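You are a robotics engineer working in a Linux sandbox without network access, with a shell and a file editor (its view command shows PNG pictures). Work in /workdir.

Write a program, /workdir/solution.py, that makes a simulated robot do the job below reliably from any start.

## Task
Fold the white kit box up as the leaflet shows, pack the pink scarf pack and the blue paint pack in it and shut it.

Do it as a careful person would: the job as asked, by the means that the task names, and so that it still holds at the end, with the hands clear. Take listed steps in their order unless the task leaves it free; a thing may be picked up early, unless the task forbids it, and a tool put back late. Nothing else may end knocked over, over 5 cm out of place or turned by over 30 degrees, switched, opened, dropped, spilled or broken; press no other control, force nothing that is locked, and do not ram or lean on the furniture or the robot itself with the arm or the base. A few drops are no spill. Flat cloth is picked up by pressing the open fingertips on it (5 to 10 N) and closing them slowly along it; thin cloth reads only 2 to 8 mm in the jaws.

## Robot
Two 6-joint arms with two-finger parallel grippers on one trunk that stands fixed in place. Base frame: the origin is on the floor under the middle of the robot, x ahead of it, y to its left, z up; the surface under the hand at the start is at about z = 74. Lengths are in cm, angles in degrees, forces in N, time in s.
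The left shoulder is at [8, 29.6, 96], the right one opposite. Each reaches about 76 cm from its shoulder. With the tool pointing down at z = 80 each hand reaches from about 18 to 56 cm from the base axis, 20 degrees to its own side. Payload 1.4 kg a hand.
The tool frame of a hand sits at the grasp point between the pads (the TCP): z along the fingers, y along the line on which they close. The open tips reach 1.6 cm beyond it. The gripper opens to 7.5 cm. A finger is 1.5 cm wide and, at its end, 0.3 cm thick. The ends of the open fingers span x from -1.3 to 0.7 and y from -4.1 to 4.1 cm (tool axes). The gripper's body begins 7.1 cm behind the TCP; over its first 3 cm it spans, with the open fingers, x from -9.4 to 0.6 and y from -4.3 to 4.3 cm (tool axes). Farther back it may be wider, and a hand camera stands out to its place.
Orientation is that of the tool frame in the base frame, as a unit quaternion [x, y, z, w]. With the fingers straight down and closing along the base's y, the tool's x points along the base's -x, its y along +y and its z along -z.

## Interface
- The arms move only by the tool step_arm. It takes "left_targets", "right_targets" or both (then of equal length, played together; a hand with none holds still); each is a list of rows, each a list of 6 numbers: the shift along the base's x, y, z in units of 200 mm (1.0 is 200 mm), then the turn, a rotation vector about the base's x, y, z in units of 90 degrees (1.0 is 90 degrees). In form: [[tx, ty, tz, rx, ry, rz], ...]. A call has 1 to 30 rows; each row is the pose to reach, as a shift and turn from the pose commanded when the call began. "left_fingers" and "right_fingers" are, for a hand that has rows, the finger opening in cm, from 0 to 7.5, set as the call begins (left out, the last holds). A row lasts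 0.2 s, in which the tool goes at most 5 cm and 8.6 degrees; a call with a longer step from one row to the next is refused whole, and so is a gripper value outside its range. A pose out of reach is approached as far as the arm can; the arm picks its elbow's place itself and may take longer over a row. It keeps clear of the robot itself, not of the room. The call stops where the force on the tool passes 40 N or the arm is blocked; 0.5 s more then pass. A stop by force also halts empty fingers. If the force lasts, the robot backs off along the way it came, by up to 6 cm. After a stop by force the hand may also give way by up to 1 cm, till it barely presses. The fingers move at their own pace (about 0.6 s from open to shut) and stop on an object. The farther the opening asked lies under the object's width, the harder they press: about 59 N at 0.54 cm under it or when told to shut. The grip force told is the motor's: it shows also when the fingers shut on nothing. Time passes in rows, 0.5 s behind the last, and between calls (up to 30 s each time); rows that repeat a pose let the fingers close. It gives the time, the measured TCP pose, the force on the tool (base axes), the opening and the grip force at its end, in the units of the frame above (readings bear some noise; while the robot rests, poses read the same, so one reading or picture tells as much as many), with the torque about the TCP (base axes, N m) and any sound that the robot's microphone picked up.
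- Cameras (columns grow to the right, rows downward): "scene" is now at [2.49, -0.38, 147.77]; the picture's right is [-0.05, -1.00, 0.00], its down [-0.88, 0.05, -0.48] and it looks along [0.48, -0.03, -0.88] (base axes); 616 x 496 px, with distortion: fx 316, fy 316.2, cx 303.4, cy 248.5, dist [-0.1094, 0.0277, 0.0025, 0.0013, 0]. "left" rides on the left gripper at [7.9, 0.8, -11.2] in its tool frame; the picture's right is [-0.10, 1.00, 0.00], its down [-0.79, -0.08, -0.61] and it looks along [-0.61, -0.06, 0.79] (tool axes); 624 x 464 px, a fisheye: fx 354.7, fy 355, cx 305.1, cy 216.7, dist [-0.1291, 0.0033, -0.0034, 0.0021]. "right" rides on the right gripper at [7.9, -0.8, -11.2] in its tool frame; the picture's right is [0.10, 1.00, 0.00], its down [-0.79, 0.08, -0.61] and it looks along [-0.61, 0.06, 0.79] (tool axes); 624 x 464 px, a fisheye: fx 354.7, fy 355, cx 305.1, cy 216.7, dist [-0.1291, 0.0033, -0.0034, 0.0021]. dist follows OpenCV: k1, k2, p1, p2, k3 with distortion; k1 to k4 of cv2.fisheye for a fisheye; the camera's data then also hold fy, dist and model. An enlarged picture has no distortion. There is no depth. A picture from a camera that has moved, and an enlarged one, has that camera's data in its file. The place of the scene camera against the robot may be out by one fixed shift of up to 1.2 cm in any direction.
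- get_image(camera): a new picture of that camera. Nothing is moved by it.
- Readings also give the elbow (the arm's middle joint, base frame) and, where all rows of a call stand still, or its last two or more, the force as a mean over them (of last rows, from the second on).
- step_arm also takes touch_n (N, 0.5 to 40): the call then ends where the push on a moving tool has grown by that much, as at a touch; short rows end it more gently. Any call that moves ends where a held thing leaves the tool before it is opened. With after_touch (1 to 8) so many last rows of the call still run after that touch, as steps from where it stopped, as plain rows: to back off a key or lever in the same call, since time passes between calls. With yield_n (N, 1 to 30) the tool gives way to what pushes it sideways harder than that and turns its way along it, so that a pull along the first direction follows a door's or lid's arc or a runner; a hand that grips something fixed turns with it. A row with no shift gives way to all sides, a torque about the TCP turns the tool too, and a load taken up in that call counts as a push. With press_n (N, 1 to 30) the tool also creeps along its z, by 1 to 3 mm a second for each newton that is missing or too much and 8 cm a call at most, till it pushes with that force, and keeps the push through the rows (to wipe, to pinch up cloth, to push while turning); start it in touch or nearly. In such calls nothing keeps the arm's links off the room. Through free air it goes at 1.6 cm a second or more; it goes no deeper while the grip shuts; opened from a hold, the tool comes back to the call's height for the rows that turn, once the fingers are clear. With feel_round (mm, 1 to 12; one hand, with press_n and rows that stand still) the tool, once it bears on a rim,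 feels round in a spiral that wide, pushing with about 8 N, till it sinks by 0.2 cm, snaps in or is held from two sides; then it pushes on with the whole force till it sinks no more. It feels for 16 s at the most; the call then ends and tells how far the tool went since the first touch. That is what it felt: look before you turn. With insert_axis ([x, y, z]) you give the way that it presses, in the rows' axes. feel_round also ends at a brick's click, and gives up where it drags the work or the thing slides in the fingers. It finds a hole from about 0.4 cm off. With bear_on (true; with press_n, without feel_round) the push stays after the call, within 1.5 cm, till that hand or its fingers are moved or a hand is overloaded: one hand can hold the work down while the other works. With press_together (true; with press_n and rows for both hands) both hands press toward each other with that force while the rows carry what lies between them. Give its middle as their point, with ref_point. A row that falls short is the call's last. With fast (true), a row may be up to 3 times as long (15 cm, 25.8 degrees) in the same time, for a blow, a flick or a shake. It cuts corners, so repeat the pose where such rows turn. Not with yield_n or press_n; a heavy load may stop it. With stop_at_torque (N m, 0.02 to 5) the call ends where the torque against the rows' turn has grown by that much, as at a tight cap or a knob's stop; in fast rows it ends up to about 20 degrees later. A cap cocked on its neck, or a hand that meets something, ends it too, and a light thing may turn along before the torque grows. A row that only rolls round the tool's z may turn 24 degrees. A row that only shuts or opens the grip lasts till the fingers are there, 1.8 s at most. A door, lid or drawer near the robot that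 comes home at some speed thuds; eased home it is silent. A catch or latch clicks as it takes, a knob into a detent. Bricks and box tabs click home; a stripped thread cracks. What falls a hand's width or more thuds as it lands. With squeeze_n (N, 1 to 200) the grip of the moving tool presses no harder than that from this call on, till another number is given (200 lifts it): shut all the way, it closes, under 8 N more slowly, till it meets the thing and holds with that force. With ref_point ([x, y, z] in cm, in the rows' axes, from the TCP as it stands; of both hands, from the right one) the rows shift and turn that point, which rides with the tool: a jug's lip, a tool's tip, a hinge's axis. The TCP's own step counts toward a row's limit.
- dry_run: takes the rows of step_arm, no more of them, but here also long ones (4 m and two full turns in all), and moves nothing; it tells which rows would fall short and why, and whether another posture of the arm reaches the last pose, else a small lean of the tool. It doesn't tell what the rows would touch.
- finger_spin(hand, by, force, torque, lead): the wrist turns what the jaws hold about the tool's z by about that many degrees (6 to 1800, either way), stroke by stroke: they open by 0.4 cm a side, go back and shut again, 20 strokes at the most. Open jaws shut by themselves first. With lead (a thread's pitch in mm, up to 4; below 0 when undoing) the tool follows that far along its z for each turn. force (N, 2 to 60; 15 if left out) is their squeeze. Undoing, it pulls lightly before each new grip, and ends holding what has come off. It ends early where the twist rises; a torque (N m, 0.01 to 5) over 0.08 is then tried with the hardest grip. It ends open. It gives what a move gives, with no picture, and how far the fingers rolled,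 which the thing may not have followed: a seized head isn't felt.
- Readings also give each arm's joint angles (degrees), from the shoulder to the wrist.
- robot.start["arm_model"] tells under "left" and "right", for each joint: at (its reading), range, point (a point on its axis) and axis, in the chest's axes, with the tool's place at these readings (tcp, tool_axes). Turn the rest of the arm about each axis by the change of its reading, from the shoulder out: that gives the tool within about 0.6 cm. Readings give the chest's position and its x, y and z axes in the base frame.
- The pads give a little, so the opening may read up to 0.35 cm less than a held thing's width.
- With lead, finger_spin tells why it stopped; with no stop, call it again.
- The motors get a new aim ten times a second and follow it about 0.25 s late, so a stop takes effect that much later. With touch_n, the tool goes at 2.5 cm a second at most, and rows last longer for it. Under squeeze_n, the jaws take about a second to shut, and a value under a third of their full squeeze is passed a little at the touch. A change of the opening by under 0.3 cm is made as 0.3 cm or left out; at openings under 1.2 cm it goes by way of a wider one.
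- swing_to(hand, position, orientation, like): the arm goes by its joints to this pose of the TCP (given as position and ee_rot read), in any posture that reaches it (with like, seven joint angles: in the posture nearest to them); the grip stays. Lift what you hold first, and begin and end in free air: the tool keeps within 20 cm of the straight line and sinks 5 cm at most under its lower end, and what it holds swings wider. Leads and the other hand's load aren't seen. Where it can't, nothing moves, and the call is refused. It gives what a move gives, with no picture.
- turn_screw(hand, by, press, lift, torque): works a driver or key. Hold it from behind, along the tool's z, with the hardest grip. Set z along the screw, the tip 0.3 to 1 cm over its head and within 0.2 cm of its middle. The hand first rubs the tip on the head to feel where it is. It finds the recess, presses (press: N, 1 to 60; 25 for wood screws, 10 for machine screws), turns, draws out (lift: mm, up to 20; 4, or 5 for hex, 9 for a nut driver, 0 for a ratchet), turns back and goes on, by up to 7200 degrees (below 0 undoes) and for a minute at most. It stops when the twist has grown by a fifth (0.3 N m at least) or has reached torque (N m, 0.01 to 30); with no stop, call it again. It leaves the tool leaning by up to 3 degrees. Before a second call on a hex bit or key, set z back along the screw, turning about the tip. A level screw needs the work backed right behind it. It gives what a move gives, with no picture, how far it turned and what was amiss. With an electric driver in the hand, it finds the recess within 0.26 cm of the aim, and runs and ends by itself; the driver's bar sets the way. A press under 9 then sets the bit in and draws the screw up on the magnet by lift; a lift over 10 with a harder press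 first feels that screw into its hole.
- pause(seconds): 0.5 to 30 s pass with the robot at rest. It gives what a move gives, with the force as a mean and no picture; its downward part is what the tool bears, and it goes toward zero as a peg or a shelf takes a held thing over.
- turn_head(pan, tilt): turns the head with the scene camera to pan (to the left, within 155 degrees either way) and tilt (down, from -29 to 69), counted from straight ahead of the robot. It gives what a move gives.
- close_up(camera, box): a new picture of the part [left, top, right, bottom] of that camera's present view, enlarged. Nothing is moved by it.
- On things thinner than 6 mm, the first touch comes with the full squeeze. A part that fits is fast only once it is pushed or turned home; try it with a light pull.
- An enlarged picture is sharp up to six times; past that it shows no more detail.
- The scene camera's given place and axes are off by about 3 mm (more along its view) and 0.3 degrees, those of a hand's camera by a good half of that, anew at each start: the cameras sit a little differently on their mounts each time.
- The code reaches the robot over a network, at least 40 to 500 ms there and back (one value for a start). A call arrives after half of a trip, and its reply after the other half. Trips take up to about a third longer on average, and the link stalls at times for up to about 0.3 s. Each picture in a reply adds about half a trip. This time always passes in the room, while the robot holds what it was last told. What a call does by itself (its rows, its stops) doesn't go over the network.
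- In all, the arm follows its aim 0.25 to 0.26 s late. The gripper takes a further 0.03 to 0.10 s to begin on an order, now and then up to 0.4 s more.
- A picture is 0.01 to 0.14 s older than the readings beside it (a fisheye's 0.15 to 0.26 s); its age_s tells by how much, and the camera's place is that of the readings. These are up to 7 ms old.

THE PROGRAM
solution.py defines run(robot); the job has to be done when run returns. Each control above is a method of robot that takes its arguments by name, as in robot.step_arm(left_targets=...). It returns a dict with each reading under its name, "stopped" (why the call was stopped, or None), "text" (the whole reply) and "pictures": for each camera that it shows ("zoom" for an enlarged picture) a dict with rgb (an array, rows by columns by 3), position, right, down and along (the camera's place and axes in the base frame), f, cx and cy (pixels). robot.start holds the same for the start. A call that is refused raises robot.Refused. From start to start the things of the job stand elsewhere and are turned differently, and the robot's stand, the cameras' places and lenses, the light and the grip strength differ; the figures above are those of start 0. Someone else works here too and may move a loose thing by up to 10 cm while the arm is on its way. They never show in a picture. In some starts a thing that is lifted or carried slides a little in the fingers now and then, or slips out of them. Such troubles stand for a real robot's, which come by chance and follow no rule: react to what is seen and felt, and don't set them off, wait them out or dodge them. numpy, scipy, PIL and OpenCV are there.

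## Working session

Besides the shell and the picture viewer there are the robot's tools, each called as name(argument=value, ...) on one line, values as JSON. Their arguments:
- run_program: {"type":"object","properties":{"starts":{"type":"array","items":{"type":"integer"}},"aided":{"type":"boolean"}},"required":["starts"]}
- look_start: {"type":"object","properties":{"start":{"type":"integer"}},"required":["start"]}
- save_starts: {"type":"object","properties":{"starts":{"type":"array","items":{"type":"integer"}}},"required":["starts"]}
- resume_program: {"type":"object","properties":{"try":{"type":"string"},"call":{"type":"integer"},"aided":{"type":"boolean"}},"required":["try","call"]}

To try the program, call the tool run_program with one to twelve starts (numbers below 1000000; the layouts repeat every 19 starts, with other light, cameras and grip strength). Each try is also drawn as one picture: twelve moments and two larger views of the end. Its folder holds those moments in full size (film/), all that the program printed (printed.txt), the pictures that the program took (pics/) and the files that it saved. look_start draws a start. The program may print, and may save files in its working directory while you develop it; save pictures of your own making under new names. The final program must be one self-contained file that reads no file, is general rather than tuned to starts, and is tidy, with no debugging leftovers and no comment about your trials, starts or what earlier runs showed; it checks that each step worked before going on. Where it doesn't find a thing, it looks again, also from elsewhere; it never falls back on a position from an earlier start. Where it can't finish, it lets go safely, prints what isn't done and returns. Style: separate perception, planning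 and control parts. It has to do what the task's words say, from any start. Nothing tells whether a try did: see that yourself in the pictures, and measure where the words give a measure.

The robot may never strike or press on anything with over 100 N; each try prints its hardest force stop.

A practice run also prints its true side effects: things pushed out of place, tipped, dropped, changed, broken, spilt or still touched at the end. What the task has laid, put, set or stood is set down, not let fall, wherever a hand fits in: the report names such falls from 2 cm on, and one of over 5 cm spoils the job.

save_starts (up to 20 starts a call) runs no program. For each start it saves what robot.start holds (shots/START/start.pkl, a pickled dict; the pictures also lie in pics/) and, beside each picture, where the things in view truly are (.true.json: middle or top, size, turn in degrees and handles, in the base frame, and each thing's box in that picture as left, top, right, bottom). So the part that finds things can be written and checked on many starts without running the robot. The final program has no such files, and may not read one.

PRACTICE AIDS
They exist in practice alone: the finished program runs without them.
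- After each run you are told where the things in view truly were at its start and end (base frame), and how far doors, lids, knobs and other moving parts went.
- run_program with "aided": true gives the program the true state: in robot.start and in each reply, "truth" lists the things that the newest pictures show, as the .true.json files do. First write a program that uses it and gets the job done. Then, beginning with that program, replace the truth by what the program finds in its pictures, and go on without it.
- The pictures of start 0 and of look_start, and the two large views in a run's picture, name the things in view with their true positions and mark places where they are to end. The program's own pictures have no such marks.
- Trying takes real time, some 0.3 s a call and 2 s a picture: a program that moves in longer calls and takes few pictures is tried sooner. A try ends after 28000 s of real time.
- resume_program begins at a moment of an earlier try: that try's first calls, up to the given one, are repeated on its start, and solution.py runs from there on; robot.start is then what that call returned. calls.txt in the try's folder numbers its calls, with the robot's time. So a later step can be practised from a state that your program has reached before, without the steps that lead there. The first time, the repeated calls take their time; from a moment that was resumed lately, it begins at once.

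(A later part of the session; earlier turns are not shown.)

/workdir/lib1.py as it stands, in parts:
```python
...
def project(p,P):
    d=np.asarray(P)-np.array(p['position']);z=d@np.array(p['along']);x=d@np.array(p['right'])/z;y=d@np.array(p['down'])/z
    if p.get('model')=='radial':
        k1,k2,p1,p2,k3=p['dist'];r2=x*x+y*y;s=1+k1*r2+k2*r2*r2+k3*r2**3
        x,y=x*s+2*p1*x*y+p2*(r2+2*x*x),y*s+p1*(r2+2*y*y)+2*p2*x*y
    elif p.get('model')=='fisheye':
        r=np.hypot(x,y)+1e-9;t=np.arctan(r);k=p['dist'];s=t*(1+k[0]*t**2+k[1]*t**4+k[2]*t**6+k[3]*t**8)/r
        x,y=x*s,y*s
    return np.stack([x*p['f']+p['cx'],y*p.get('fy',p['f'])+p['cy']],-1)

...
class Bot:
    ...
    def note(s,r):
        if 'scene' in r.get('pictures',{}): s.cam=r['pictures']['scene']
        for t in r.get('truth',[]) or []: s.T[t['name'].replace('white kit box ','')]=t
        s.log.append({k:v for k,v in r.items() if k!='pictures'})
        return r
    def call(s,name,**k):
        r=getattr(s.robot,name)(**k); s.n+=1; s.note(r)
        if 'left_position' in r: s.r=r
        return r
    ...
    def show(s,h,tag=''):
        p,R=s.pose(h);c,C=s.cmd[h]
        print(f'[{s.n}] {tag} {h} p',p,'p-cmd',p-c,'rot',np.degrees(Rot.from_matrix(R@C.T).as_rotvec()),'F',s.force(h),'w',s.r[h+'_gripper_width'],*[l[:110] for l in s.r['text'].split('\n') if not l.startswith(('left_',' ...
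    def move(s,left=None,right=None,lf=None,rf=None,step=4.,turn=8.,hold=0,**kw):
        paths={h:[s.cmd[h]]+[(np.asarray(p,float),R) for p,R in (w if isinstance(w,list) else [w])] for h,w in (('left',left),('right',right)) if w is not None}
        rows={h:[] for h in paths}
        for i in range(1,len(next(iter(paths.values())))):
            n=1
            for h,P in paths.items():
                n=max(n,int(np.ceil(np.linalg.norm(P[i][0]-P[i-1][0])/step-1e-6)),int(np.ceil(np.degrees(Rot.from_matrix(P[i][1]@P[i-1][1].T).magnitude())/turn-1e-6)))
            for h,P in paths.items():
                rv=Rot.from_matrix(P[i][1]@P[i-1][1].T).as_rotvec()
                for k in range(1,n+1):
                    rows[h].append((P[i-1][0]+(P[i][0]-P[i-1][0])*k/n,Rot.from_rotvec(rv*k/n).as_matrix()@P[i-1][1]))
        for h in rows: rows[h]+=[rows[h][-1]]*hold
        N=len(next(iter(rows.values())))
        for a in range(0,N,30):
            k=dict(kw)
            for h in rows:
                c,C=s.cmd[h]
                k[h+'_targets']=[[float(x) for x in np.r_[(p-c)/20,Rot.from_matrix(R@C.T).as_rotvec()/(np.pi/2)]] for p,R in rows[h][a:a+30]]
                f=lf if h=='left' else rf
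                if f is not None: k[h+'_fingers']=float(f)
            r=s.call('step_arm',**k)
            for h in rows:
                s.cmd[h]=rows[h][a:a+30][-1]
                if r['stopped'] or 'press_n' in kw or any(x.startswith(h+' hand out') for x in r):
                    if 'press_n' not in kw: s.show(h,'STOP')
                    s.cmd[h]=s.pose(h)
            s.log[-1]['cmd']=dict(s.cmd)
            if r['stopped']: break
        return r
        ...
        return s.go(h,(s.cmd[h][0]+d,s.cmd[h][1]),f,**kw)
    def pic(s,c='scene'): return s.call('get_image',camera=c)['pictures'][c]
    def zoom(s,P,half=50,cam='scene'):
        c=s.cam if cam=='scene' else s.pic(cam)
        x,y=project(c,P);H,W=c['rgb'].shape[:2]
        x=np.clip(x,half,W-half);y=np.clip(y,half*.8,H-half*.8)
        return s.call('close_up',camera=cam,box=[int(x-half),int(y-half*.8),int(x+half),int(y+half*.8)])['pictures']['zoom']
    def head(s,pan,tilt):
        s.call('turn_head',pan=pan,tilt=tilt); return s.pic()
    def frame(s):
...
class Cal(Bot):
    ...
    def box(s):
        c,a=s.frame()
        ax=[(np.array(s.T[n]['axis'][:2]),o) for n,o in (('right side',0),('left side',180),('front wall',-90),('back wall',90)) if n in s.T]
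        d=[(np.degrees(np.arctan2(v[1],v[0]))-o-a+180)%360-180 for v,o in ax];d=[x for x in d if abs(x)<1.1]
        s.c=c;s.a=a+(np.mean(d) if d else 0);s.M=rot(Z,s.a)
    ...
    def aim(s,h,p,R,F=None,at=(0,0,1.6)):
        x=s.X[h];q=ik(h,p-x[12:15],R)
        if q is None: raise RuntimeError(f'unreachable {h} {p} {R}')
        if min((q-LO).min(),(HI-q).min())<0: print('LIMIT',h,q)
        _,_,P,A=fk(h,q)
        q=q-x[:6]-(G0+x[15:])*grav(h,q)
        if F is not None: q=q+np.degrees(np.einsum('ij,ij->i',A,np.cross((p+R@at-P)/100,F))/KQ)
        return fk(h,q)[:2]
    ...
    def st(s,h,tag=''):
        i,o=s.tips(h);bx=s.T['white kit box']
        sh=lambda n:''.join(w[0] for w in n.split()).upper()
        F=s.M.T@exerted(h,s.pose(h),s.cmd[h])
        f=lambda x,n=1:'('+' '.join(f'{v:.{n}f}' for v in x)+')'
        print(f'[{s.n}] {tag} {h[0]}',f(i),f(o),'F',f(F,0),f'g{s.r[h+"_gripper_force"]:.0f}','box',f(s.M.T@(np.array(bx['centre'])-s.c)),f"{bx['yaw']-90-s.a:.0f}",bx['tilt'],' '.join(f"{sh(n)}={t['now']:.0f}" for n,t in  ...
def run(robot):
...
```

View /tmp/a.png

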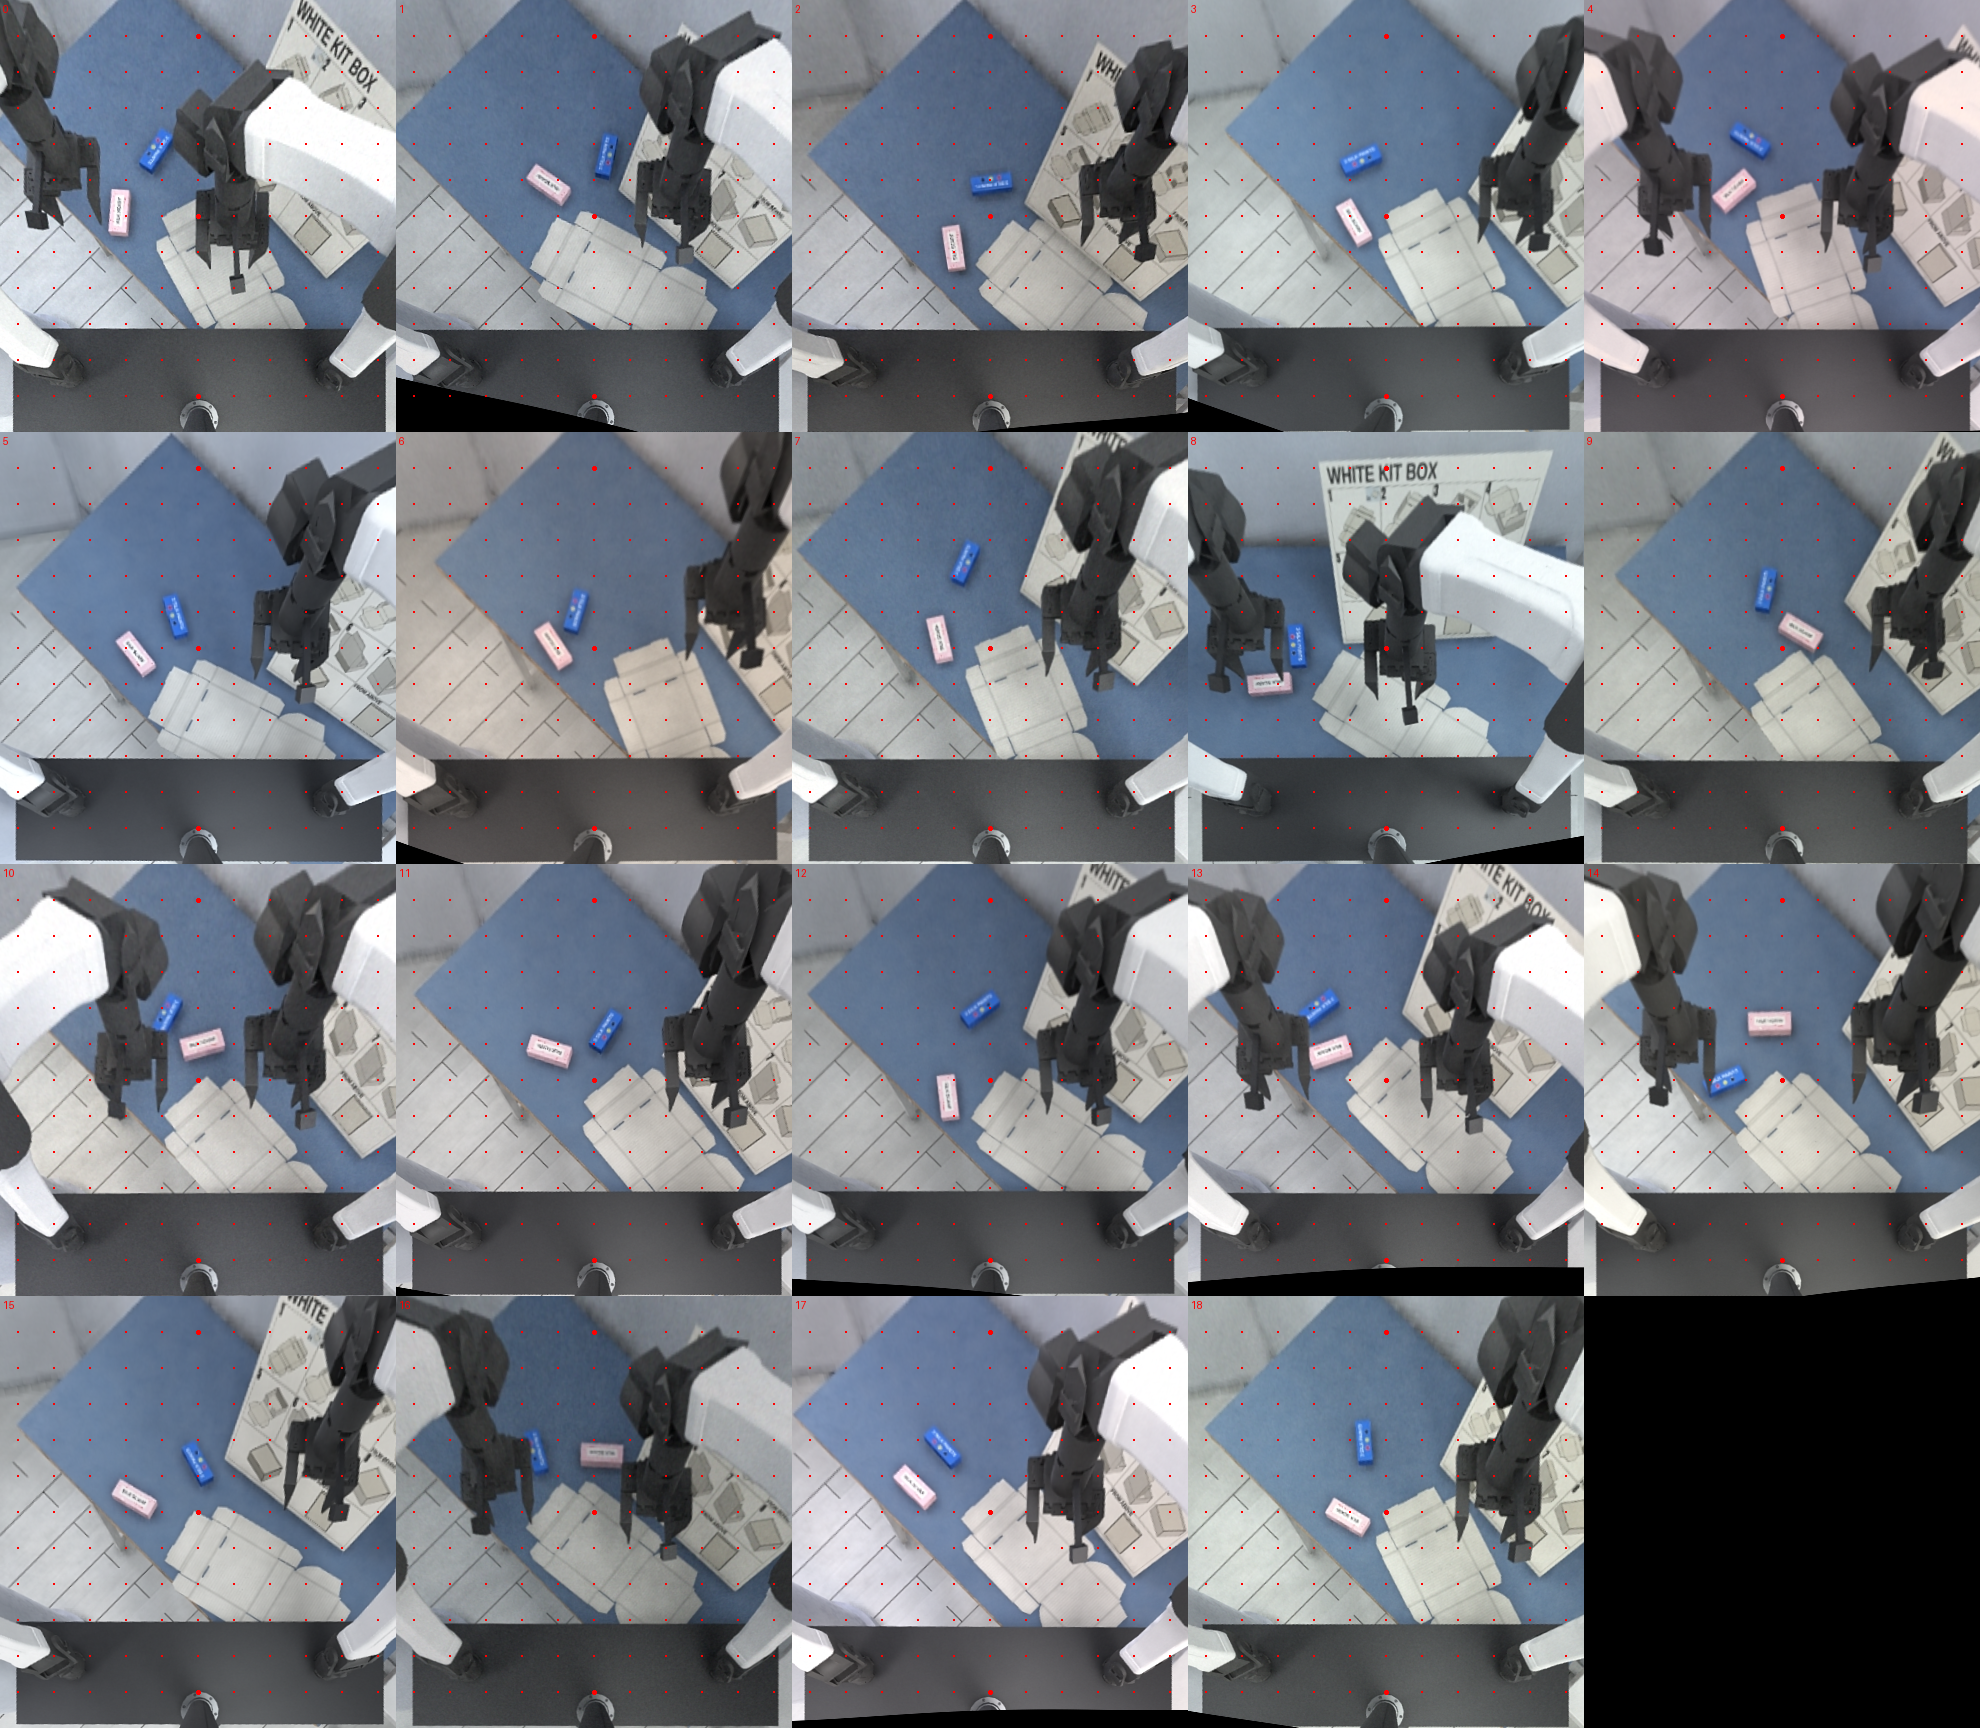

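```bash
cd /workdir; cat > lib2.py <<'E'
import json, pickle, time, itertools
import numpy as np
from scipy.spatial.transform import Rotation as Rot
np.set_printoptions(precision=2, suppress=True, linewidth=200)
X,Y,Z=np.eye(3)
TABLE=74.
SIGN={'left':1,'right':-1}
OTHER={'left':'right','right':'left'}
def unit(v):
    v=np.asarray(v,float); return v/np.linalg.norm(v,axis=-1,keepdims=True)
def rot(axis,deg):
    x,y,z=axis;K=np.array([[0,-z,y],[z,0,-x],[-y,x,0.]]);t=np.radians(deg)
    return np.eye(3)+np.sin(t)*K+(1-np.cos(t))*K@K
def heading(deg):
    t=np.radians(deg);return np.stack([np.cos(t),np.sin(t),0*t],-1)
def down(yaw=0.,pitch=0.,roll=0.):
    return rot(Z,yaw)@rot(X,roll)@rot(Y,-pitch)@np.diag([-1.,1,-1])
def dot(a,b): return (a*b).sum(-1)
def wrap(a): return (a+180)%360-180
WRIST=np.array([-4.4,0,-16.63])
LO=np.array([-148,-88,2,-88,2,-118.]);HI=np.array([173,118,175,88,178,118.])
def ik(h,p,R):
    sg=SIGN[h];W=p+R@WRIST-[6,30*sg,96]
    az=np.degrees(np.arctan2(W[...,1],W[...,0]));r=heading(az);n=heading(az+90);z=R[...,2];x=R[...,0]
    s=dot(z,n);d=unit(z-s[...,None]*n)
    e3=(np.degrees(np.arctan2(d[...,2],dot(d,r)))+270)%360-270
    a=dot(W,r)-2-7.4*dot(d,r);b=W[...,2]-7.4*d[...,2];L=np.hypot(a,b)
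    c=(L*L+26.4**2-25.23**2)/(2*L*26.4)
    e1=np.arctan2(b,a)+np.arccos(np.where(abs(c)>1,np.nan,c))
    e2=np.degrees(np.arctan2(b-26.4*np.sin(e1),a-26.4*np.cos(e1)))
    q2=90-np.degrees(e1);q3=103.77-q2-e2;w=np.cross(n,d)
    rho=np.degrees(np.arctan2(dot(x,np.cross(z,w)),dot(x,w)))
    return np.stack([-sg*az,q2,q3,90-q2-q3-e3,90+sg*np.degrees(np.arcsin(np.clip(s,-1,1))),-sg*rho],-1)
def fk(h,q):
    sg=SIGN[h];r=heading(-sg*q[...,0]);n=heading(90-sg*q[...,0])
    cs=lambda a:(np.cos(np.radians(a))[...,None],np.sin(np.radians(a))[...,None])
    def e(a): c,s=cs(a);return r*c+Z*s
    P0=np.array([6,30*sg,96.])+0*r;P1=P0+2*r;P2=P1+26.4*e(90-q[...,1]);P3=P2+25.23*e(103.77-q[...,1]-q[...,2])
    d=e(90-q[...,1]-q[...,2]-q[...,3]);W=P3+7.4*d;a=np.cross(d,n)
    c,s=cs(sg*(q[...,4]-90));z=d*c+n*s
    c,s=cs(-sg*q[...,5]);x=-a*c-np.cross(z,a)*s
    R=np.stack([x,np.cross(z,x),z],-1)
    return W-R@WRIST,R,np.stack([P0,P1,P2,P3,W,W],-2),np.stack([-sg*Z+0*r,n,n,n,sg*a,-sg*z],-2)
def margin(q): return np.nan_to_num(np.minimum(q-LO,HI-q).min(-1),nan=-50)
HAND=np.array([[-3.5,2,-4,2],[-3.5,-2,-4,2],[-10.5,5.5,-9.5,2.2],[-10.5,-5.5,-9.5,2.2],[0,5.5,-9,2.2],[0,-5.5,-9,2.2],
               [-4.4,0,-12,4],[-4.4,0,-17,3.5],[8.3,0,-12,2.6],[3.5,0,-13,2]])
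RADII=np.r_[HAND[:,3],3.5,3.5,3.6,3.6,3.6,4.5]
def spheres(h,q):
    p,R,P,_=fk(h,q);e,w=P[...,2,:],P[...,3,:]
    hand=p[...,None,:]+HAND[:,:3]@np.swapaxes(R,-1,-2)
    return np.concatenate([hand,np.stack([(w+P[...,4,:])/2,w,.75*w+.25*e,.5*w+.5*e,.25*w+.75*e,e],-2)],-2)
def body_gap(C):
    g=np.hypot(np.maximum(C[...,0]-15,0),np.maximum(abs(C[...,2]-87)-3,0))
    s=np.hypot(np.hypot(C[...,0]-6,abs(C[...,1])-30),np.maximum(abs(C[...,2]-94)-6,0))-5.5
    return (np.minimum(g,s)-RADII).min(-1)
def arm_gap(A,B): return (np.linalg.norm(A[...,:,None,:]-B[...,None,:,:],axis=-1)-RADII[:,None]-RADII).min((-1,-2))
def ease(h,q):
    C=spheres(h,q);low=(C[...,2:,2]-RADII[2:]).min(-1)-TABLE
    return np.nan_to_num(np.minimum(margin(q),5*np.minimum(body_gap(C),low)),nan=-50)
KQ=np.array([80,80,80,10,10,10.])
def jac(h,q,at):
    p,R,P,A=fk(h,q);return np.cross(A,(p+R@at-P)/100)
def exerted(h,pose,cmd,at=(0,0,1.6)):
    q=ik(h,*pose);qc=ik(h,*cmd);w=1/np.array([.6,.9,1.1,.07,.06,.06])
    return np.linalg.lstsq(jac(h,q,at)*w[:,None],np.radians(qc-q)*KQ*w,rcond=None)[0]
def project(p,P):
    d=np.asarray(P)-np.array(p['position']);z=d@np.array(p['along']);x=d@np.array(p['right'])/z;y=d@np.array(p['down'])/z
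    if p.get('model')=='radial':
        k1,k2,p1,p2,k3=p['dist'];r2=x*x+y*y;s=1+k1*r2+k2*r2*r2+k3*r2**3
        x,y=x*s+2*p1*x*y+p2*(r2+2*x*x),y*s+p1*(r2+2*y*y)+2*p2*x*y
    elif p.get('model')=='fisheye':
        r=np.hypot(x,y)+1e-9;t=np.arctan(r);k=p['dist'];s=t*(1+k[0]*t**2+k[1]*t**4+k[2]*t**6+k[3]*t**8)/r
        x,y=x*s,y*s
    return np.stack([x*p['f']+p['cx'],y*p.get('fy',p['f'])+p['cy']],-1)
def grav(h,q):
    p,R,P,A=fk(h,q)
    pts=[(P[1]+P[2])/2,(P[2]+P[3])/2,(P[3]+P[4])/2,P[4]+R@[0,0,6]];ms=[1.5,1.,.45,.9]
    tau=np.zeros(6)
    for j in range(1,6):
        for k,(x,m) in enumerate(zip(pts,ms)):
            if k>=min(j-1,3): tau[j]+=A[j]@np.cross((x-P[j])/100,-9.81*m*Z)
    return tau
G0=np.array([0,.05,.15,.35,1.2,0])
CAL={13:{'right':[0.092, 0.243, -0.88, 0.885, 1.017, -2.671, -0.038, 0.004, 0.16, -0.128, -0.252, -0.027, 0.387, 0.316, 0.04, 0.0, -0.022, -0.028, 0.099, -0.134, 0.0],
'left':[-0.342, 0.816, -1.251, 1.21, 0.554, 1.392, -0.155, -0.054, 0.032, 0.018, -0.274, -0.007, 0.356, -0.015, 0.008, 0.0, -0.037, 0.007, 0.024, 0.089, 0.0]},
16:{'right':[-0.213, -0.453, 0.029, 0.204, 0.883, 0.692, -0.047, -0.036, 0.096, -0.101, -0.331, 0.012, 0.159, 0.171, 0.056, 0.0, 0.014, -0.09, 0.006, -0.165, 0.0],
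'left':[-0.395, -1.11, 0.004, -1.13, -0.991, 2.553, -0.179, -0.228, 0.124, 0.214, -0.111, 0.006, 0.017, 0.142, -0.051, 0.0, 0.049, 0.045, 0.011, -0.078, 0.0]}}
PARK={'left':(np.array([28,38,98.]),down(0,10)),'right':(np.array([28,-38,98.]),down(0,10))}
TIP=np.array([0,0,1.6])
class Bot:
    def __init__(s,robot):
        s.robot=robot; s.r=robot.start; s.log=[]; s.n=0; s.cam=None; s.T={}
        s.cmd={h:s.pose(h) for h in SIGN}
        s.note(s.r)
    def note(s,r):
        if 'scene' in r.get('pictures',{}): s.cam=r['pictures']['scene']
        for t in r.get('truth',[]) or []: s.T[t['name'].replace('white kit box ','')]=t
        s.log.append({k:v for k,v in r.items() if k!='pictures'})
        for l in r['text'].split('\n'):
            if any(w in l for w in ('click','sound','thud','left the')): print('   !!',l[:120])
        return r
    def call(s,name,**k):
        r=getattr(s.robot,name)(**k); s.n+=1; s.note(r)
        if 'left_position' in r: s.r=r
        return r
    def pose(s,h): return np.array(s.r[h+'_position'],float),Rot.from_quat(s.r[h+'_ee_rot']).as_matrix()
    def show(s,h,tag=''):
        p,R=s.pose(h);c,C=s.cmd[h]
        print(f'[{s.n}] {tag} {h} p',p,'p-cmd',p-c,*[l[:140] for l in s.r['text'].split('\n') if not l.startswith(('left_','right_','clock','chest','head','left joints','right joints'))])
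    def move(s,left=None,right=None,lf=None,rf=None,step=4.,turn=8.,hold=0,**kw):
        paths={h:[s.cmd[h]]+[(np.asarray(p,float),R) for p,R in (w if isinstance(w,list) else [w])] for h,w in (('left',left),('right',right)) if w is not None}
        rows={h:[] for h in paths}
        for i in range(1,len(next(iter(paths.values())))):
            n=1
            for h,P in paths.items():
                n=max(n,int(np.ceil(np.linalg.norm(P[i][0]-P[i-1][0])/step-1e-6)),int(np.ceil(np.degrees(Rot.from_matrix(P[i][1]@P[i-1][1].T).magnitude())/turn-1e-6)))
            for h,P in paths.items():
                rv=Rot.from_matrix(P[i][1]@P[i-1][1].T).as_rotvec()
                for k in range(1,n+1):
                    rows[h].append((P[i-1][0]+(P[i][0]-P[i-1][0])*k/n,Rot.from_rotvec(rv*k/n).as_matrix()@P[i-1][1]))
        for h in rows: rows[h]+=[rows[h][-1]]*hold
        N=len(next(iter(rows.values())));size=20 if N>30 or turn>8 or True and N>20 and max(np.degrees(Rot.from_matrix(w[1]@s.cmd[h][1].T).magnitude()) for h in rows for w in rows[h])>160 else 30
        for a in range(0,N,size):
            k=dict(kw)
            for h in rows:
                c,C=s.cmd[h]
                k[h+'_targets']=[[float(x) for x in np.r_[(p-c)/20,Rot.from_matrix(R@C.T).as_rotvec()/(np.pi/2)]] for p,R in rows[h][a:a+size]]
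                f=lf if h=='left' else rf
                if f is not None: k[h+'_fingers']=float(f)
            r=s.call('step_arm',**k)
            for h in rows:
                s.cmd[h]=rows[h][a:a+size][-1]
                if r['stopped'] or 'press_n' in kw or any(x.startswith(h+' hand out') for x in r):
                    if 'press_n' not in kw: s.show(h,'STOP')
                    s.cmd[h]=s.pose(h)
            s.log[-1]['cmd']=dict(s.cmd)
            if r['stopped']: break
        return r
    def go(s,h,w,f=None,**kw): return s.move(**{h:w,h[0]+'f':f},**kw)
    def rel(s,h,d,f=None,**kw): return s.go(h,(s.cmd[h][0]+d,s.cmd[h][1]),f,**kw)
    def q(s,h): return ik(h,*s.cmd[h])
    def travel(s,h,goal,f=None,floor=8):
        q0,q1=s.q(h),ik(h,*goal);other=spheres(OTHER[h],s.q(OTHER[h]));best=None
        n=int(np.clip(abs(q1-q0).max()/6,2,60));t=np.linspace(0,1,n+1)[1:,None];bump=np.sin(np.pi*t)
        for up,out,side in itertools.product((0,4,8,14),(0,5,10),(0,8,16)):
            p,R,_,_=fk(h,q0+(q1-q0)*t);p=p+bump*[out,side*SIGN[h],up];q=ik(h,p,R)
            v=np.minimum(np.minimum(ease(h,q),5*arm_gap(spheres(h,q),other)),10+5*((p+R@TIP)[:,2]-TABLE-floor))
            v=min(np.nan_to_num(v,nan=-50).min(),10)-.05*(up+out+side)
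            if best is None or v>best[0]: best=v,list(zip(p,R))
        if best[0]<0: print('tight travel',h,round(best[0],1))
        return s.go(h,best[1],f,step=4.8,turn=8.4)
    def park(s,h): s.travel(h,PARK[h])
    def pic(s,c='scene'): return s.call('get_image',camera=c)['pictures'][c]
    def zoom(s,P,half=50,cam='scene'):
        c=s.cam if cam=='scene' else s.pic(cam)
        x,y=project(c,P);H,W=c['rgb'].shape[:2]
        x=np.clip(x,half,W-half);y=np.clip(y,half*.8,H-half*.8)
        return s.call('close_up',camera=cam,box=[int(x-half),int(y-half*.8),int(x+half),int(y+half*.8)])['pictures']['zoom']
    def head(s,pan,tilt):
        s.call('turn_head',pan=pan,tilt=tilt); return s.pic()
    def save(s): pickle.dump(s.log,open('log.pkl','wb'))
    def setup(s,key=16):
        if s.cam is None: s.pic()
        s.X={h:np.array(x) for h,x in CAL[key].items()}; s.box()
    def box(s):
        b=s.T['white kit box'];c,a=np.r_[b['centre'][:2],74.],b['yaw']-90
        ax=[(np.array(s.T[n]['axis'][:2]),o) for n,o in (('right side',0),('left side',180),('front wall',-90),('back wall',90)) if n in s.T]
        d=[(np.degrees(np.arctan2(v[1],v[0]))-o-a+180)%360-180 for v,o in ax];d=[x for x in d if abs(x)<1.1]
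        s.c=c;s.a=a+(np.mean(d) if d else 0);s.M=rot(Z,s.a)
    def ang(s,n): return s.T[n]['now']
    def B(s,x,y,z): return s.c+s.M@[x,y,z]
    def true(s,h):
        x=s.X[h];q=ik(h,*s.pose(h));p,R,_,_=fk(h,q+x[:6]+(G0+x[15:])*grav(h,q));return p+x[12:15],R
    def aim(s,h,p,R,F=None,at=TIP):
        x=s.X[h];q=ik(h,p-x[12:15],R)
        if np.isnan(q).any(): raise RuntimeError(f'unreachable {h} {p} {R}')
        if margin(q)<0: print('LIMIT',h,q)
        J=jac(h,q,at);q=q-x[:6]-(G0+x[15:])*grav(h,q)
        if F is not None: q=q+np.degrees(J@F/KQ)
        return fk(h,q)[:2]
    def P(s,h,pt,L,at=TIP,F=None,fat=None):
        R=s.M@L;at=np.array(at,float)
        return s.aim(h,s.B(*pt)-R@at,R,None if F is None else s.M@F,at if fat is None else np.array(fat,float))
    def Q(s,h,poses):
        R=s.M@np.array([w[1] for w in poses]);return ik(h,s.c+np.array([w[0] for w in poses],float)@s.M.T-R@TIP,R)
    def W(s,h): return s.r[h+'_gripper_width']
    def tips(s,h):
        p,R=s.true(h);w=s.W(h)/2
        return s.M.T@(p+R@[0,-w,1.6]-s.c),s.M.T@(p+R@[0,w,1.6]-s.c)
    def st(s,h,tag='',only=None):
        i,o=s.tips(h);bx=s.T['white kit box']
        sh=lambda n:''.join(w[0] for w in n.split()).upper()
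        F=s.M.T@exerted(h,s.pose(h),s.cmd[h])
        f=lambda x,n=1:'('+' '.join(f'{v:.{n}f}' for v in x)+')'
        A={n:t['now'] for n,t in sorted(s.T.items()) if 'now' in t};old=getattr(s,'old',{})
        ch={n:v for n,v in A.items() if abs(v-old.get(n,0))>.9};s.old={**old,**ch}
        print(f'[{s.n}] {tag} {h[0]}',f(i)+f(o) if s.W(h)>.6 else f((i+o)/2)+f'w{s.W(h):.2f}','F',f(F,0),'box',f(s.M.T@(np.array(bx['centre'])-s.c)),f"{bx['yaw']-90-s.a:.0f}",bx['tilt'] or '',' '.join(f"{sh(n)}={v:.0f}" for n,v in ch.items()))
def run(robot):
    b=Bot(robot)
    try: exp(b)
    finally: b.save()
E
cat > ops2.py <<'E'
def hold_plan(b,h,spots,avoid=None):
    best=None
    for pt in spots:
        w=b.B(*pt,0);az=np.degrees(np.arctan2(w[1]-30*SIGN[h],w[0]-6))-b.a
        for pitch,roll,spin in itertools.product((-10,0,15,30),(-15,0,15),(-90,-45,0,45,90)):
            L=down(az,pitch,roll)@rot(Z,spin);q=b.Q(h,[((*pt,0),L),((*pt,9),L)]);v=ease(h,q).min()
            if avoid is not None: v=min(v,np.nan_to_num(4*arm_gap(spheres(h,q[0]),avoid).min(),nan=-50))
            v=min(v,25)-.15*(abs(pitch-10)+abs(roll))-.02*abs(spin)
            if best is None or v>best[0]: best=v,pt,L,(pitch,roll,spin)
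    print('hold',h,round(best[0]),best[1],best[3]);return best[1:3]
def hold(b,h,pt,L,F=12):
    b.travel(h,b.P(h,(*pt,9),L),0)
    b.go(h,[b.P(h,(*pt,1),L),b.P(h,(*pt,0),L)],step=2)
    b.go(h,b.P(h,b.tips(h)[0],L,F=-F*Z),step=1)
def unhold(b,h):
    b.go(h,b.pose(h),step=1);b.rel(h,9*Z)
class Ear:
    def __init__(s,b,su,sv,hands=('left','right'),top=140):
        s.b=b;s.su=su;s.sv=sv;s.top=top;b.box();best=None
        s.side='right side' if sv>0 else 'left side';s.name=s.side.split()[0]+(' front ear' if su>0 else ' back ear');s.wall=b.ang(s.side);s.now=b.ang(s.name)
        for h,s.flip,s.pitch,s.lead in itertools.product(hands,(1,-1),(-30,-15,0,15),(0,20,35)):
            if s.flip<0 and s.pitch<0: continue
            v=ease(h,b.Q(h,[s.at(s.now+s.lead,9),s.at(90,9)]+[s.at(t) for t in np.linspace(s.now+s.lead,top,6)])).min()
            v=min(v,20)-.1*abs(s.pitch)-.2*s.lead-3*(s.flip<0)
            if best is None or v>best[0]: best=v,h,s.flip,s.pitch,s.lead
        v,s.h,s.flip,s.pitch,s.lead=best;print(s.name,best)
    def at(s,t,up=0,wall=None):
        """flip>0: gripper body toward the ear's free end"""
        W=rot(X,s.sv*((s.wall if wall is None else wall)-90));az=(0 if s.su>0 else 180)-s.su*s.sv*t
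        r,z=(3.4,2.4) if s.flip>0 else (4.4,2.8)
        return np.array([s.su*7.82,s.sv*8.65,.125])+W@(r*heading(az)+z*Z)+up*Z,W@down(az+90*(1-s.flip),s.pitch)
    def path(s): return spheres(s.h,s.b.Q(s.h,[s.at(s.now+s.lead,9),s.at(90,9)]+[s.at(t) for t in np.linspace(s.now+s.lead,s.top,8)]))
    def fold(s,wait=10):
        b,h=s.b,s.h;b.box();t0=s.now+s.lead
        first=lambda up:b.P(h,s.at(s.now+s.lead/2,up)[0],s.at(t0)[1])
        b.travel(h,first(7),4.5)
        b.go(h,first(0),step=2)
        b.go(h,b.P(h,*s.at(t0)),0,squeeze_n=40,hold=6);b.st(h,'pinch')
        b.go(h,[b.P(h,*s.at(t,wall=s.wall+(90-s.wall)*min(1,t/90))) for t in np.linspace(t0,s.top,10)]);b.st(h,'over')
        b.call('pause',seconds=wait);b.st(h,'waited')
        b.go(h,[b.P(h,*s.at(t)) for t in np.linspace(s.top,85,5)])
        b.go(h,b.cmd[h],2.5,hold=2)
        b.go(h,b.P(h,*s.at(85,7)));b.st(h,'done')
E
cat > tools/mk.sh <<'E'
#!/bin/bash
cd /workdir; cat lib2.py ops2.py - > solution.py; python3 -m py_compile solution.py
E
python3 - <<'E'
import sys;sys.path.insert(0,'/workdir')
import lib1,lib2,numpy as np
for h in ('left','right'):
    p=np.array([35,3,80.]);R=lib2.down(20,10,15);print(abs(R-lib1.down(20,10,15)).max())
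    q=lib2.ik(h,p,R);print(q-lib1.ik(h,p,R),[abs(a-b).max() for a,b in zip(lib2.fk(h,q),lib1.fk(h,q))],lib2.ease(h,np.array([q,q])))
E
tools/mk.sh <<'E'
def exp(b):
    b.setup(16);b.st('left')
    e=Ear(b,1,1);e.fold();b.park(e.h)
    e=Ear(b,1,-1)
    o=OTHER[e.h];hold(b,o,*hold_plan(b,o,[(-20,0),(-20,-5),(-10,-4),(-25,-5)],e.path()))
    e.fold();b.park(e.h);unhold(b,o);b.park(o)
    b.zoom(b.B(5,0,2),80)
E
```

```text
2.220446049250313e-16
[0. 0. 0. 0. 0. 0.] [np.float64(4.440892098500626e-16), np.float64(3.3306690738754696e-16), np.float64(0.0), np.float64(1.1102230246251565e-16)] [24.49 24.49]
2.220446049250313e-16
[ 0.  0. -0.  0.  0.  0.] [np.float64(8.881784197001252e-16), np.float64(1.1102230246251565e-16), np.float64(0.0), np.float64(1.1102230246251565e-16)] [43.4 43.4]
```

resume_program(try="024_start16", call=47, aided=true)

```text
start 16: the program crashed; ended at 157 s after 12 calls; force stops 0; side effects: kit box lid is still touched; picture: runs/027_start16/film.png
truly, at the start (base frame, cm): white kit box middle [40.0, -0.3, 74.1], turned 141.0 degrees; pink scarf pack middle [65.1, -1.8, 75.0], turned 87.0 degrees; white kit box inside top [39.9, -0.4, 74.3], turned 141.0 degrees; blue paint pack middle [65.9, 16.3, 74.9], turned -165.0 degrees; white kit box back wall middle [33.3, -8.7, 74.1], turned to -0.0 degrees (shut 90.0, open 0.0); white kit box right front ear middle [38.0, 15.1, 74.1], turned to -0.0 degrees (shut 90.0, open 0.0); white kit box lid middle [26.9, -16.6, 74.1], turned to 0.0 degrees (shut 90.0, open 0.0); white kit box right back ear middle [24.6, -1.6, 74.1], turned to 0.0 degrees (shut 90.0, open 0.0); white kit box right side middle [31.2, 6.7, 74.1], turned to 0.0 degrees (shut 90.0, open 0.0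); white kit box left back ear middle [42.0, -15.7, 74.1], turned to 0.0 degrees (shut 90.0, open 0.0); white kit box right lid wing middle [18.7, -10.5, 74.1], turned to 0.0 degrees (shut 90.0, open 0.0); white kit box left lid wing middle [34.6, -23.3, 74.1], turned to 0.0 degrees (shut 90.0, open 0.0); white kit box front wall middle [46.7, 8.0, 74.1], turned to -0.0 degrees (shut 90.0, open 0.0); white kit box wall top middle [48.5, 10.3, 74.1], turned to -0.0 degrees (shut 90.0, open 0.0); white kit box inner wall middle [50.3, 12.5, 74.1], turned to -0.0 degrees (shut 90.0, open 0.0); white kit box lid flap middle [20.8, -24.2, 74.1], turned to 0.0 degrees (shut 90.0, open 0.0)
truly, at the end (base frame, cm): white kit box middle [38.2, 0.1, 74.1], turned 135.0 degrees; pink scarf pack middle [65.1, -1.8, 75.0], turned 87.0 degrees; white kit box inside top [38.0, 0.0, 74.3], turned 135.0 degrees; blue paint pack middle [65.9, 16.3, 74.9], turned -165.0 degrees; white kit box lid middle [23.3, -14.6, 74.1], turned to 0.0 degrees (shut 90.0, open 0.0); white kit box back wall middle [30.5, -7.4, 74.1], turned to -0.0 degrees (shut 90.0, open 0.0); white kit box right lid wing middle [15.9, -7.6, 74.2], turned to 0.4 degrees (shut 90.0, open 0.0); white kit box left lid wing middle [30.2, -22.1, 74.2], turned to 0.7 degrees (shut 90.0, open 0.0); white kit box lid flap middle [16.3, -21.4, 74.1], turned to 0.0 degrees (shut 90.0, open 0.0); white kit box right back ear middle [24.2, -1.0, 76.7], turned to -0.7 degrees (shut 90.0, open 0.0); white kit box left back ear middle [36.9, -13.8, 76.7], turned to -0.8 degrees (shut 90.0, open 0.0); white kit box right side middle [31.9, 6.5, 76.7], turned to 82.4 degrees (shut 90.0, open 0.0); white kit box left side middle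 [44.4, -6.3, 76.7], turned to 83.7 degrees (shut 90.0, open 0.0); kit box leaflet middle [49.0, -30.0, 87.3], turned -132.0 degrees; white kit box right front ear middle [39.9, 10.4, 77.1], turned to 78.2 degrees (shut 90.0, open 0.0); white kit box front wall middle [45.8, 7.6, 74.2], turned to 0.1 degrees (shut 90.0, open 0.0)
truly, parts that move: white kit box back wall turns from 90 (shut) to 0 (open) degrees: -0 at the start, -0.1 to -0 on the way, -0 at the end; white kit box right front ear turns from 90 (shut) to 0 (open) degrees: -0 at the start, -0.8 to 131.9 on the way, 78.2 at the end; white kit box lid turns from 90 (shut) to 0 (open) degrees: 0 at the start, 0 to 0.1 on the way, 0 at the end; white kit box right back ear turns from 90 (shut) to 0 (open) degrees: 0 at the start, -0.7 to 0 on the way, -0.7 at the end; white kit box right side turns from 90 (shut) to 0 (open) degrees: 0 at the start, 0 to 89.7 on the way, 82.4 at the end; white kit box left back ear turns from 90 (shut) to 0 (open) degrees: 0 at the start, -0.8 to 0 on the way, -0.8 at the end; white kit box right lid wing turns from 90 (shut) to 0 (open) degrees: 0 at the start, 0 to 0.4 on the way, 0.4 at the end; white kit box left lid wing turns from 90 (shut) to 0 (open) degrees: 0 at the start, 0 to 0.7 on the way, 0.7 at the end
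[0]  l (19.6 29.8 22.3)(25.2 34.8 22.2) F (0 0 0) box (0.0 0.0 0.2) -1  RS=83
right front ear (20.0, 'left', 1, 0, 0)
[3] pinch l (11.2 8.9 2.5)w0.23 F (-0 0 -0) box (0.0 0.0 0.2) -1  LS=84
[4] over l (5.3 6.1 2.6)w0.23 F (0 -0 0) box (-0.8 0.9 0.2) -8  RFE=132 RS=90
[5] waited l (5.3 6.1 2.6)w0.23 F (0 -0 0) box (-0.8 0.9 0.2) -8  
[8] done l (6.8 5.6 9.6)(9.3 5.8 9.6) F (0 0 1) box (-1.1 1.0 0.2) -7  RFE=78 RS=82
left front ear (np.float64(-50.0), 'right', 1, 0, 0)
hold left -51 (-20, 0) (15, 0, 0)
Traceback (most recent call last):
  File "solution.py", line 200, in run
    try: exp(b)
         ~~~^^^
  File "solution.py", line 250, in exp
    e.fold();b.park(e.h);unhold(b,o);b.park(o)
    ~~~~~~^^
  File "solution.py", line 237, in fold
    b.travel(h,first(7),4.5)
               ~~~~~^^^
  File "solution.py", line 236, in <lambda>
    first=lambda up:b.P(h,s.at(s.now+s.lead/2,up)[0],s.at(t0)[1])
                    ~~~^^^^^^^^^^^^^^^^^^^^^^^^^^^^^^^^^^^^^^^^^^
  File "solution.py", line 183, in P
    return s.aim(h,s.B(*pt)-R@at,R,None if F is None else s.M@F,at if fat is None else np.array(fat,float))
           ~~~~~^^^^^^^^^^^^^^^^^^^^^^^^^^^^^^^^^^^^^^^^^^^^^^^^^^^^^^^^^^^^^^^^^^^^^^^^^^^^^^^^^^^^^^^^^^^
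  File "solution.py", line 176, in aim
    if np.isnan(q).any(): raise RuntimeError(f'unreachable {h} {p} {R}')
                          ^^^^^^^^^^^^^^^^^^^^^^^^^^^^^^^^^^^^^^^^^^^^^^
RuntimeError: unreachable right [52.6   1.47 85.1 ] [[-0.72 -0.69 -0.08]
 [-0.69  0.72  0.08]
 [ 0.    0.11 -0.99]]
```

```bash
cd /workdir; cat > ops2.py <<'E'
def lost(v): return float(np.nan_to_num(v,nan=-50).min())
def hold_plan(b,h,spots,avoid=None):
    best=None
    for pt in spots:
        w=b.B(*pt,0);az=np.degrees(np.arctan2(w[1]-30*SIGN[h],w[0]-6))-b.a
        for pitch,roll,spin in itertools.product((-10,0,15,30),(-15,0,15),(-90,-45,0,45,90)):
            L=down(az,pitch,roll)@rot(Z,spin);q=b.Q(h,[((*pt,0),L),((*pt,9),L)]);v=ease(h,q).min()
            if avoid is not None: v=min(v,lost(4*arm_gap(spheres(h,q[0]),avoid)))
            v=min(v,25)-.15*(abs(pitch-10)+abs(roll))-.02*abs(spin)
            if best is None or v>best[0]: best=v,pt,L,(pitch,roll,spin)
    print('hold',h,round(best[0]),best[1],best[3]);return best[1:3]
def hold(b,h,pt,L,F=12):
    b.travel(h,b.P(h,(*pt,9),L),0)
    b.go(h,[b.P(h,(*pt,1),L),b.P(h,(*pt,0),L)],step=2)
    b.go(h,b.P(h,b.tips(h)[0],L,F=-F*Z),step=1)
def unhold(b,h):
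    b.go(h,b.pose(h),step=1);b.rel(h,9*Z)
def clear(b,h):
    if np.linalg.norm(b.cmd[OTHER[h]][0]-PARK[OTHER[h]][0])>1: b.park(OTHER[h])
CREASE={'right side':((0,8.65),90,4.98),'left side':((0,-8.65),-90,4.98),'inner wall':((13.93,0),0,4.83),
        'right lid wing':((-22,8.2),90,4.17),'left lid wing':((-22,-8.2),-90,4.17),'lid flap':((-28.56,0),180,4.17)}
class Crease:
    def __init__(s,b,name,hands=('left','right'),shift=0):
        s.b=b;s.name=name;o,a,s.L=CREASE[name];s.e=heading(a);s.t=np.cross(s.e,Z);s.a=a;best=None;b.box()
        for h,s.flip,s.pitch in itertools.product(hands,(1,-1),range(-20,36,5)):
            s.o=np.r_[o,0.]-shift*s.flip*s.t
            v=min(25,ease(h,b.Q(h,[(s.pt(y,z),s.R(r)) for y,z,r in ((2,0,0),(2,7,0),(2,2.5,45),(-2,2,45),(0,7,30))])).min())-abs(s.pitch)*.3
            if best is None or v>best[0]: best=v,h,s.flip,s.pitch,s.o
        s.v,s.h,s.flip,s.pitch,s.o=best;print(name,best)
    def pt(s,y,z): return s.o+y*s.e+z*Z
    def R(s,roll): return rot(s.t,roll)@down(s.a-90*s.flip,s.pitch)
    def P(s,y,z,roll,F=0,w=0,mid=False):
        return s.b.P(s.h,s.pt(y,z),s.R(roll),(0,-s.flip*w/2,1.6),-F*Z,(0,0,1.6) if mid else None)
    def inner(s): return (s.b.tips(s.h)[s.flip<0]-s.o)@s.e
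    def now(s): return s.b.T[s.name]['now']+(s.b.T['wall top']['now'] if s.name=='inner wall' else 0)
    def seat(s,d,sq,press):
        b,h=s.b,s.h;b.box();L=s.L*np.cos(np.radians(s.now()));W=min(7.4,L+d+1)
        clear(b,h);b.travel(h,s.P(-d-.2,7,0,0,W),W,floor=6.5)
        b.go(h,[s.P(-d-.2,1,0,0,W),s.P(-d-.2,.2,-1,press,W,True)],step=2)
        b.go(h,s.P(-d,.2,-1,press,L+d+.1,True),0,squeeze_n=sq,hold=7);b.st(h,'seat')
    def lift(s,d=1.4,sq=14,press=18,top=48,turn=12):
        b,h=s.b,s.h;s.seat(d,sq,press);y=s.inner();w=b.W(h)
        b.go(h,[s.P(y,.2,t,press,w-t/80) for t in np.linspace(0,top,int(top/turn)+1)[1:]],turn=25,step=10,fast=True);b.st(h,'rolled')
        b.go(h,s.P(y,.3,top,4,7.4),7.4,hold=1)
        b.go(h,[s.P(y-.5,3,top*.8,0,7.4),s.P(y-1,7,0,0,7.4)]);b.st(h,'done')
    def pinch(s,d=.4):
        b,h=s.b,s.h;th=np.radians(s.now());s.seat(d,10,8);dep=s.L*np.sin(th)
        b.go(h,[s.P(s.L/2*np.cos(t),.2+s.L*np.sin(t)-dep,0,2) for t in np.linspace(th,np.pi/2,4)[1:]],0,squeeze_n=50,hold=3);b.st(h,'pinch')
        return s.L-dep
    def overfold(s,top=54,wait=20):
        b,h=s.b,s.h;r=s.pinch()
        arc=lambda t:s.P(-r*np.sin(np.radians(t)),.125+r*np.cos(np.radians(t)),t,2)
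        b.go(h,[arc(t) for t in np.linspace(0,top,8)]);b.st(h,'over')
        b.call('pause',seconds=wait)
        b.go(h,[arc(t) for t in np.linspace(top,0,8)])
        b.go(h,b.cmd[h],2.5,hold=2)
        b.go(h,s.P(.2,8,0));b.st(h,'done')
    def fold(s,goal=78):
        for k in range(6):
            if s.now()>goal: break
            s.lift() if s.now()<25 else s.overfold()
class Ear:
    def __init__(s,b,su,sv,hands=('left','right')):
        s.b=b;s.su=su;s.sv=sv;b.box();best=None
        s.side='right side' if sv>0 else 'left side';s.name=s.side.split()[0]+(' front ear' if su>0 else ' back ear');s.wall=b.ang(s.side);s.now=b.ang(s.name)
        for h,s.flip,s.pitch,s.lead,s.top in itertools.product(hands,(1,-1),(-15,0,15,30),(0,20,40),(140,120,100,80)):
            if s.flip<0 and s.pitch<0 or s.top<s.now+60 and s.top<140: continue
            v=ease(h,b.Q(h,s.poses())).min()
            v=min(v,8)*4+min(v,20)*.3-.1*abs(s.pitch)-.15*s.lead-2*(s.flip<0)+.3*s.top
            if best is None or v>best[0]: best=v,h,s.flip,s.pitch,s.lead,s.top
        v,s.h,s.flip,s.pitch,s.lead,s.top=best;print(s.name,best[1:],ease(s.h,b.Q(s.h,s.poses())).min().round())
    def rest(s): return max(.67*s.top-8,min(s.now+s.lead,s.top))
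    def poses(s): return [s.at(s.now+s.lead,4.5),s.at(s.rest(),4.5)]+[s.at(t) for t in np.linspace(s.now+s.lead,s.top,6)]
    def at(s,t,up=0,wall=None):
        """flip>0: gripper body toward the ear's free end"""
        W=rot(X,s.sv*((s.wall if wall is None else wall)-90));az=(0 if s.su>0 else 180)-s.su*s.sv*t
        r,z=(3.4,2.4) if s.flip>0 else (4.4,2.8)
        return np.array([s.su*7.82,s.sv*8.65,.125])+W@(r*heading(az)+z*Z)+up*Z,W@down(az+90*(1-s.flip),s.pitch)
    def fold(s,wait=10):
        b,h=s.b,s.h;b.box();t0=s.now+s.lead
        first=lambda up:b.P(h,s.at(s.now+s.lead/2,up)[0],s.at(t0)[1])
        clear(b,h);b.travel(h,first(4.5),4+s.lead/13,floor=6.5)
        b.go(h,first(0),step=2)
        b.go(h,b.P(h,*s.at(t0)),0,squeeze_n=40,hold=6);b.st(h,'pinch')
        b.go(h,[b.P(h,*s.at(t,wall=s.wall+(90-s.wall)*min(1,t/90))) for t in np.linspace(t0,s.top,10)]);b.st(h,'over')
        b.call('pause',seconds=wait)
        b.go(h,[b.P(h,*s.at(t)) for t in np.linspace(s.top,s.rest(),5)])
        b.go(h,b.cmd[h],3,hold=2)
        b.go(h,b.P(h,*s.at(s.rest(),4.5)));b.st(h,'done')
def ear(b,su,sv):
    for k in range(3):
        e=Ear(b,su,sv)
        e.fold()
        if b.ang(e.name)>72: break
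def carry(b,goal,sides=(1,-1)):
    b.box();c0,a0=b.c.copy(),b.a;c1=np.r_[goal[:2],TABLE];best=None
    def world(pt,L,t):
        M=rot(Z,a0+(goal[2]-a0)*t);return c0+(c1-c0)*t+M@pt-M@L@TIP,M@L
    for h,sv,u,flip,pitch in itertools.product(SIGN,sides,(-4,0,4),(0,180),(-15,0,15,30)):
        W=rot(X,sv*(b.ang('right side' if sv>0 else 'left side')-90));pt=np.array([u,sv*8.65,.125])+W@[0,0,2.6];L=W@down(flip,pitch)
        w=[world(pt+up*Z,L,t) for t,up in ((0,5),(0,0),(.5,0),(1,0),(1,5))]
        v=min(25,ease(h,ik(h,np.array([x[0] for x in w]),np.array([x[1] for x in w]))).min())-.1*abs(pitch)-.2*abs(u)
        if best is None or v>best[0]: best=v,h,pt,L
    v,h,pt,L=best;print('carry',v,h,pt)
    clear(b,h);b.travel(h,b.aim(h,*world(pt+5*Z,L,0)),3.5,floor=6.5)
    b.go(h,b.aim(h,*world(pt,L,0)),step=2)
    b.go(h,b.cmd[h],0,squeeze_n=40,hold=5)
    b.go(h,[b.aim(h,*world(pt+.2*Z,L,t)) for t in np.linspace(0,1,6)]+[b.aim(h,*world(pt,L,1))],step=1.5,turn=3)
    b.go(h,b.cmd[h],3,hold=2)
    b.go(h,b.aim(h,*world(pt+5*Z,L,1)));b.box();print('carried',b.c,b.a)
E
tools/mk.sh <<'E'
def exp(b):
    b.setup(16);b.st('left')
    carry(b,(32,-4,51))
    c=Crease(b,'inner wall',shift=3)
    for k in range(4):
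        if c.now()<25: c.lift(d=1.8)
    for su,sv in ((1,1),(1,-1),(-1,1),(-1,-1)): ear(b,su,sv)
    b.park('left');b.park('right')
    b.zoom(b.B(5,0,2),80)
E
```

```text
(no output)
```

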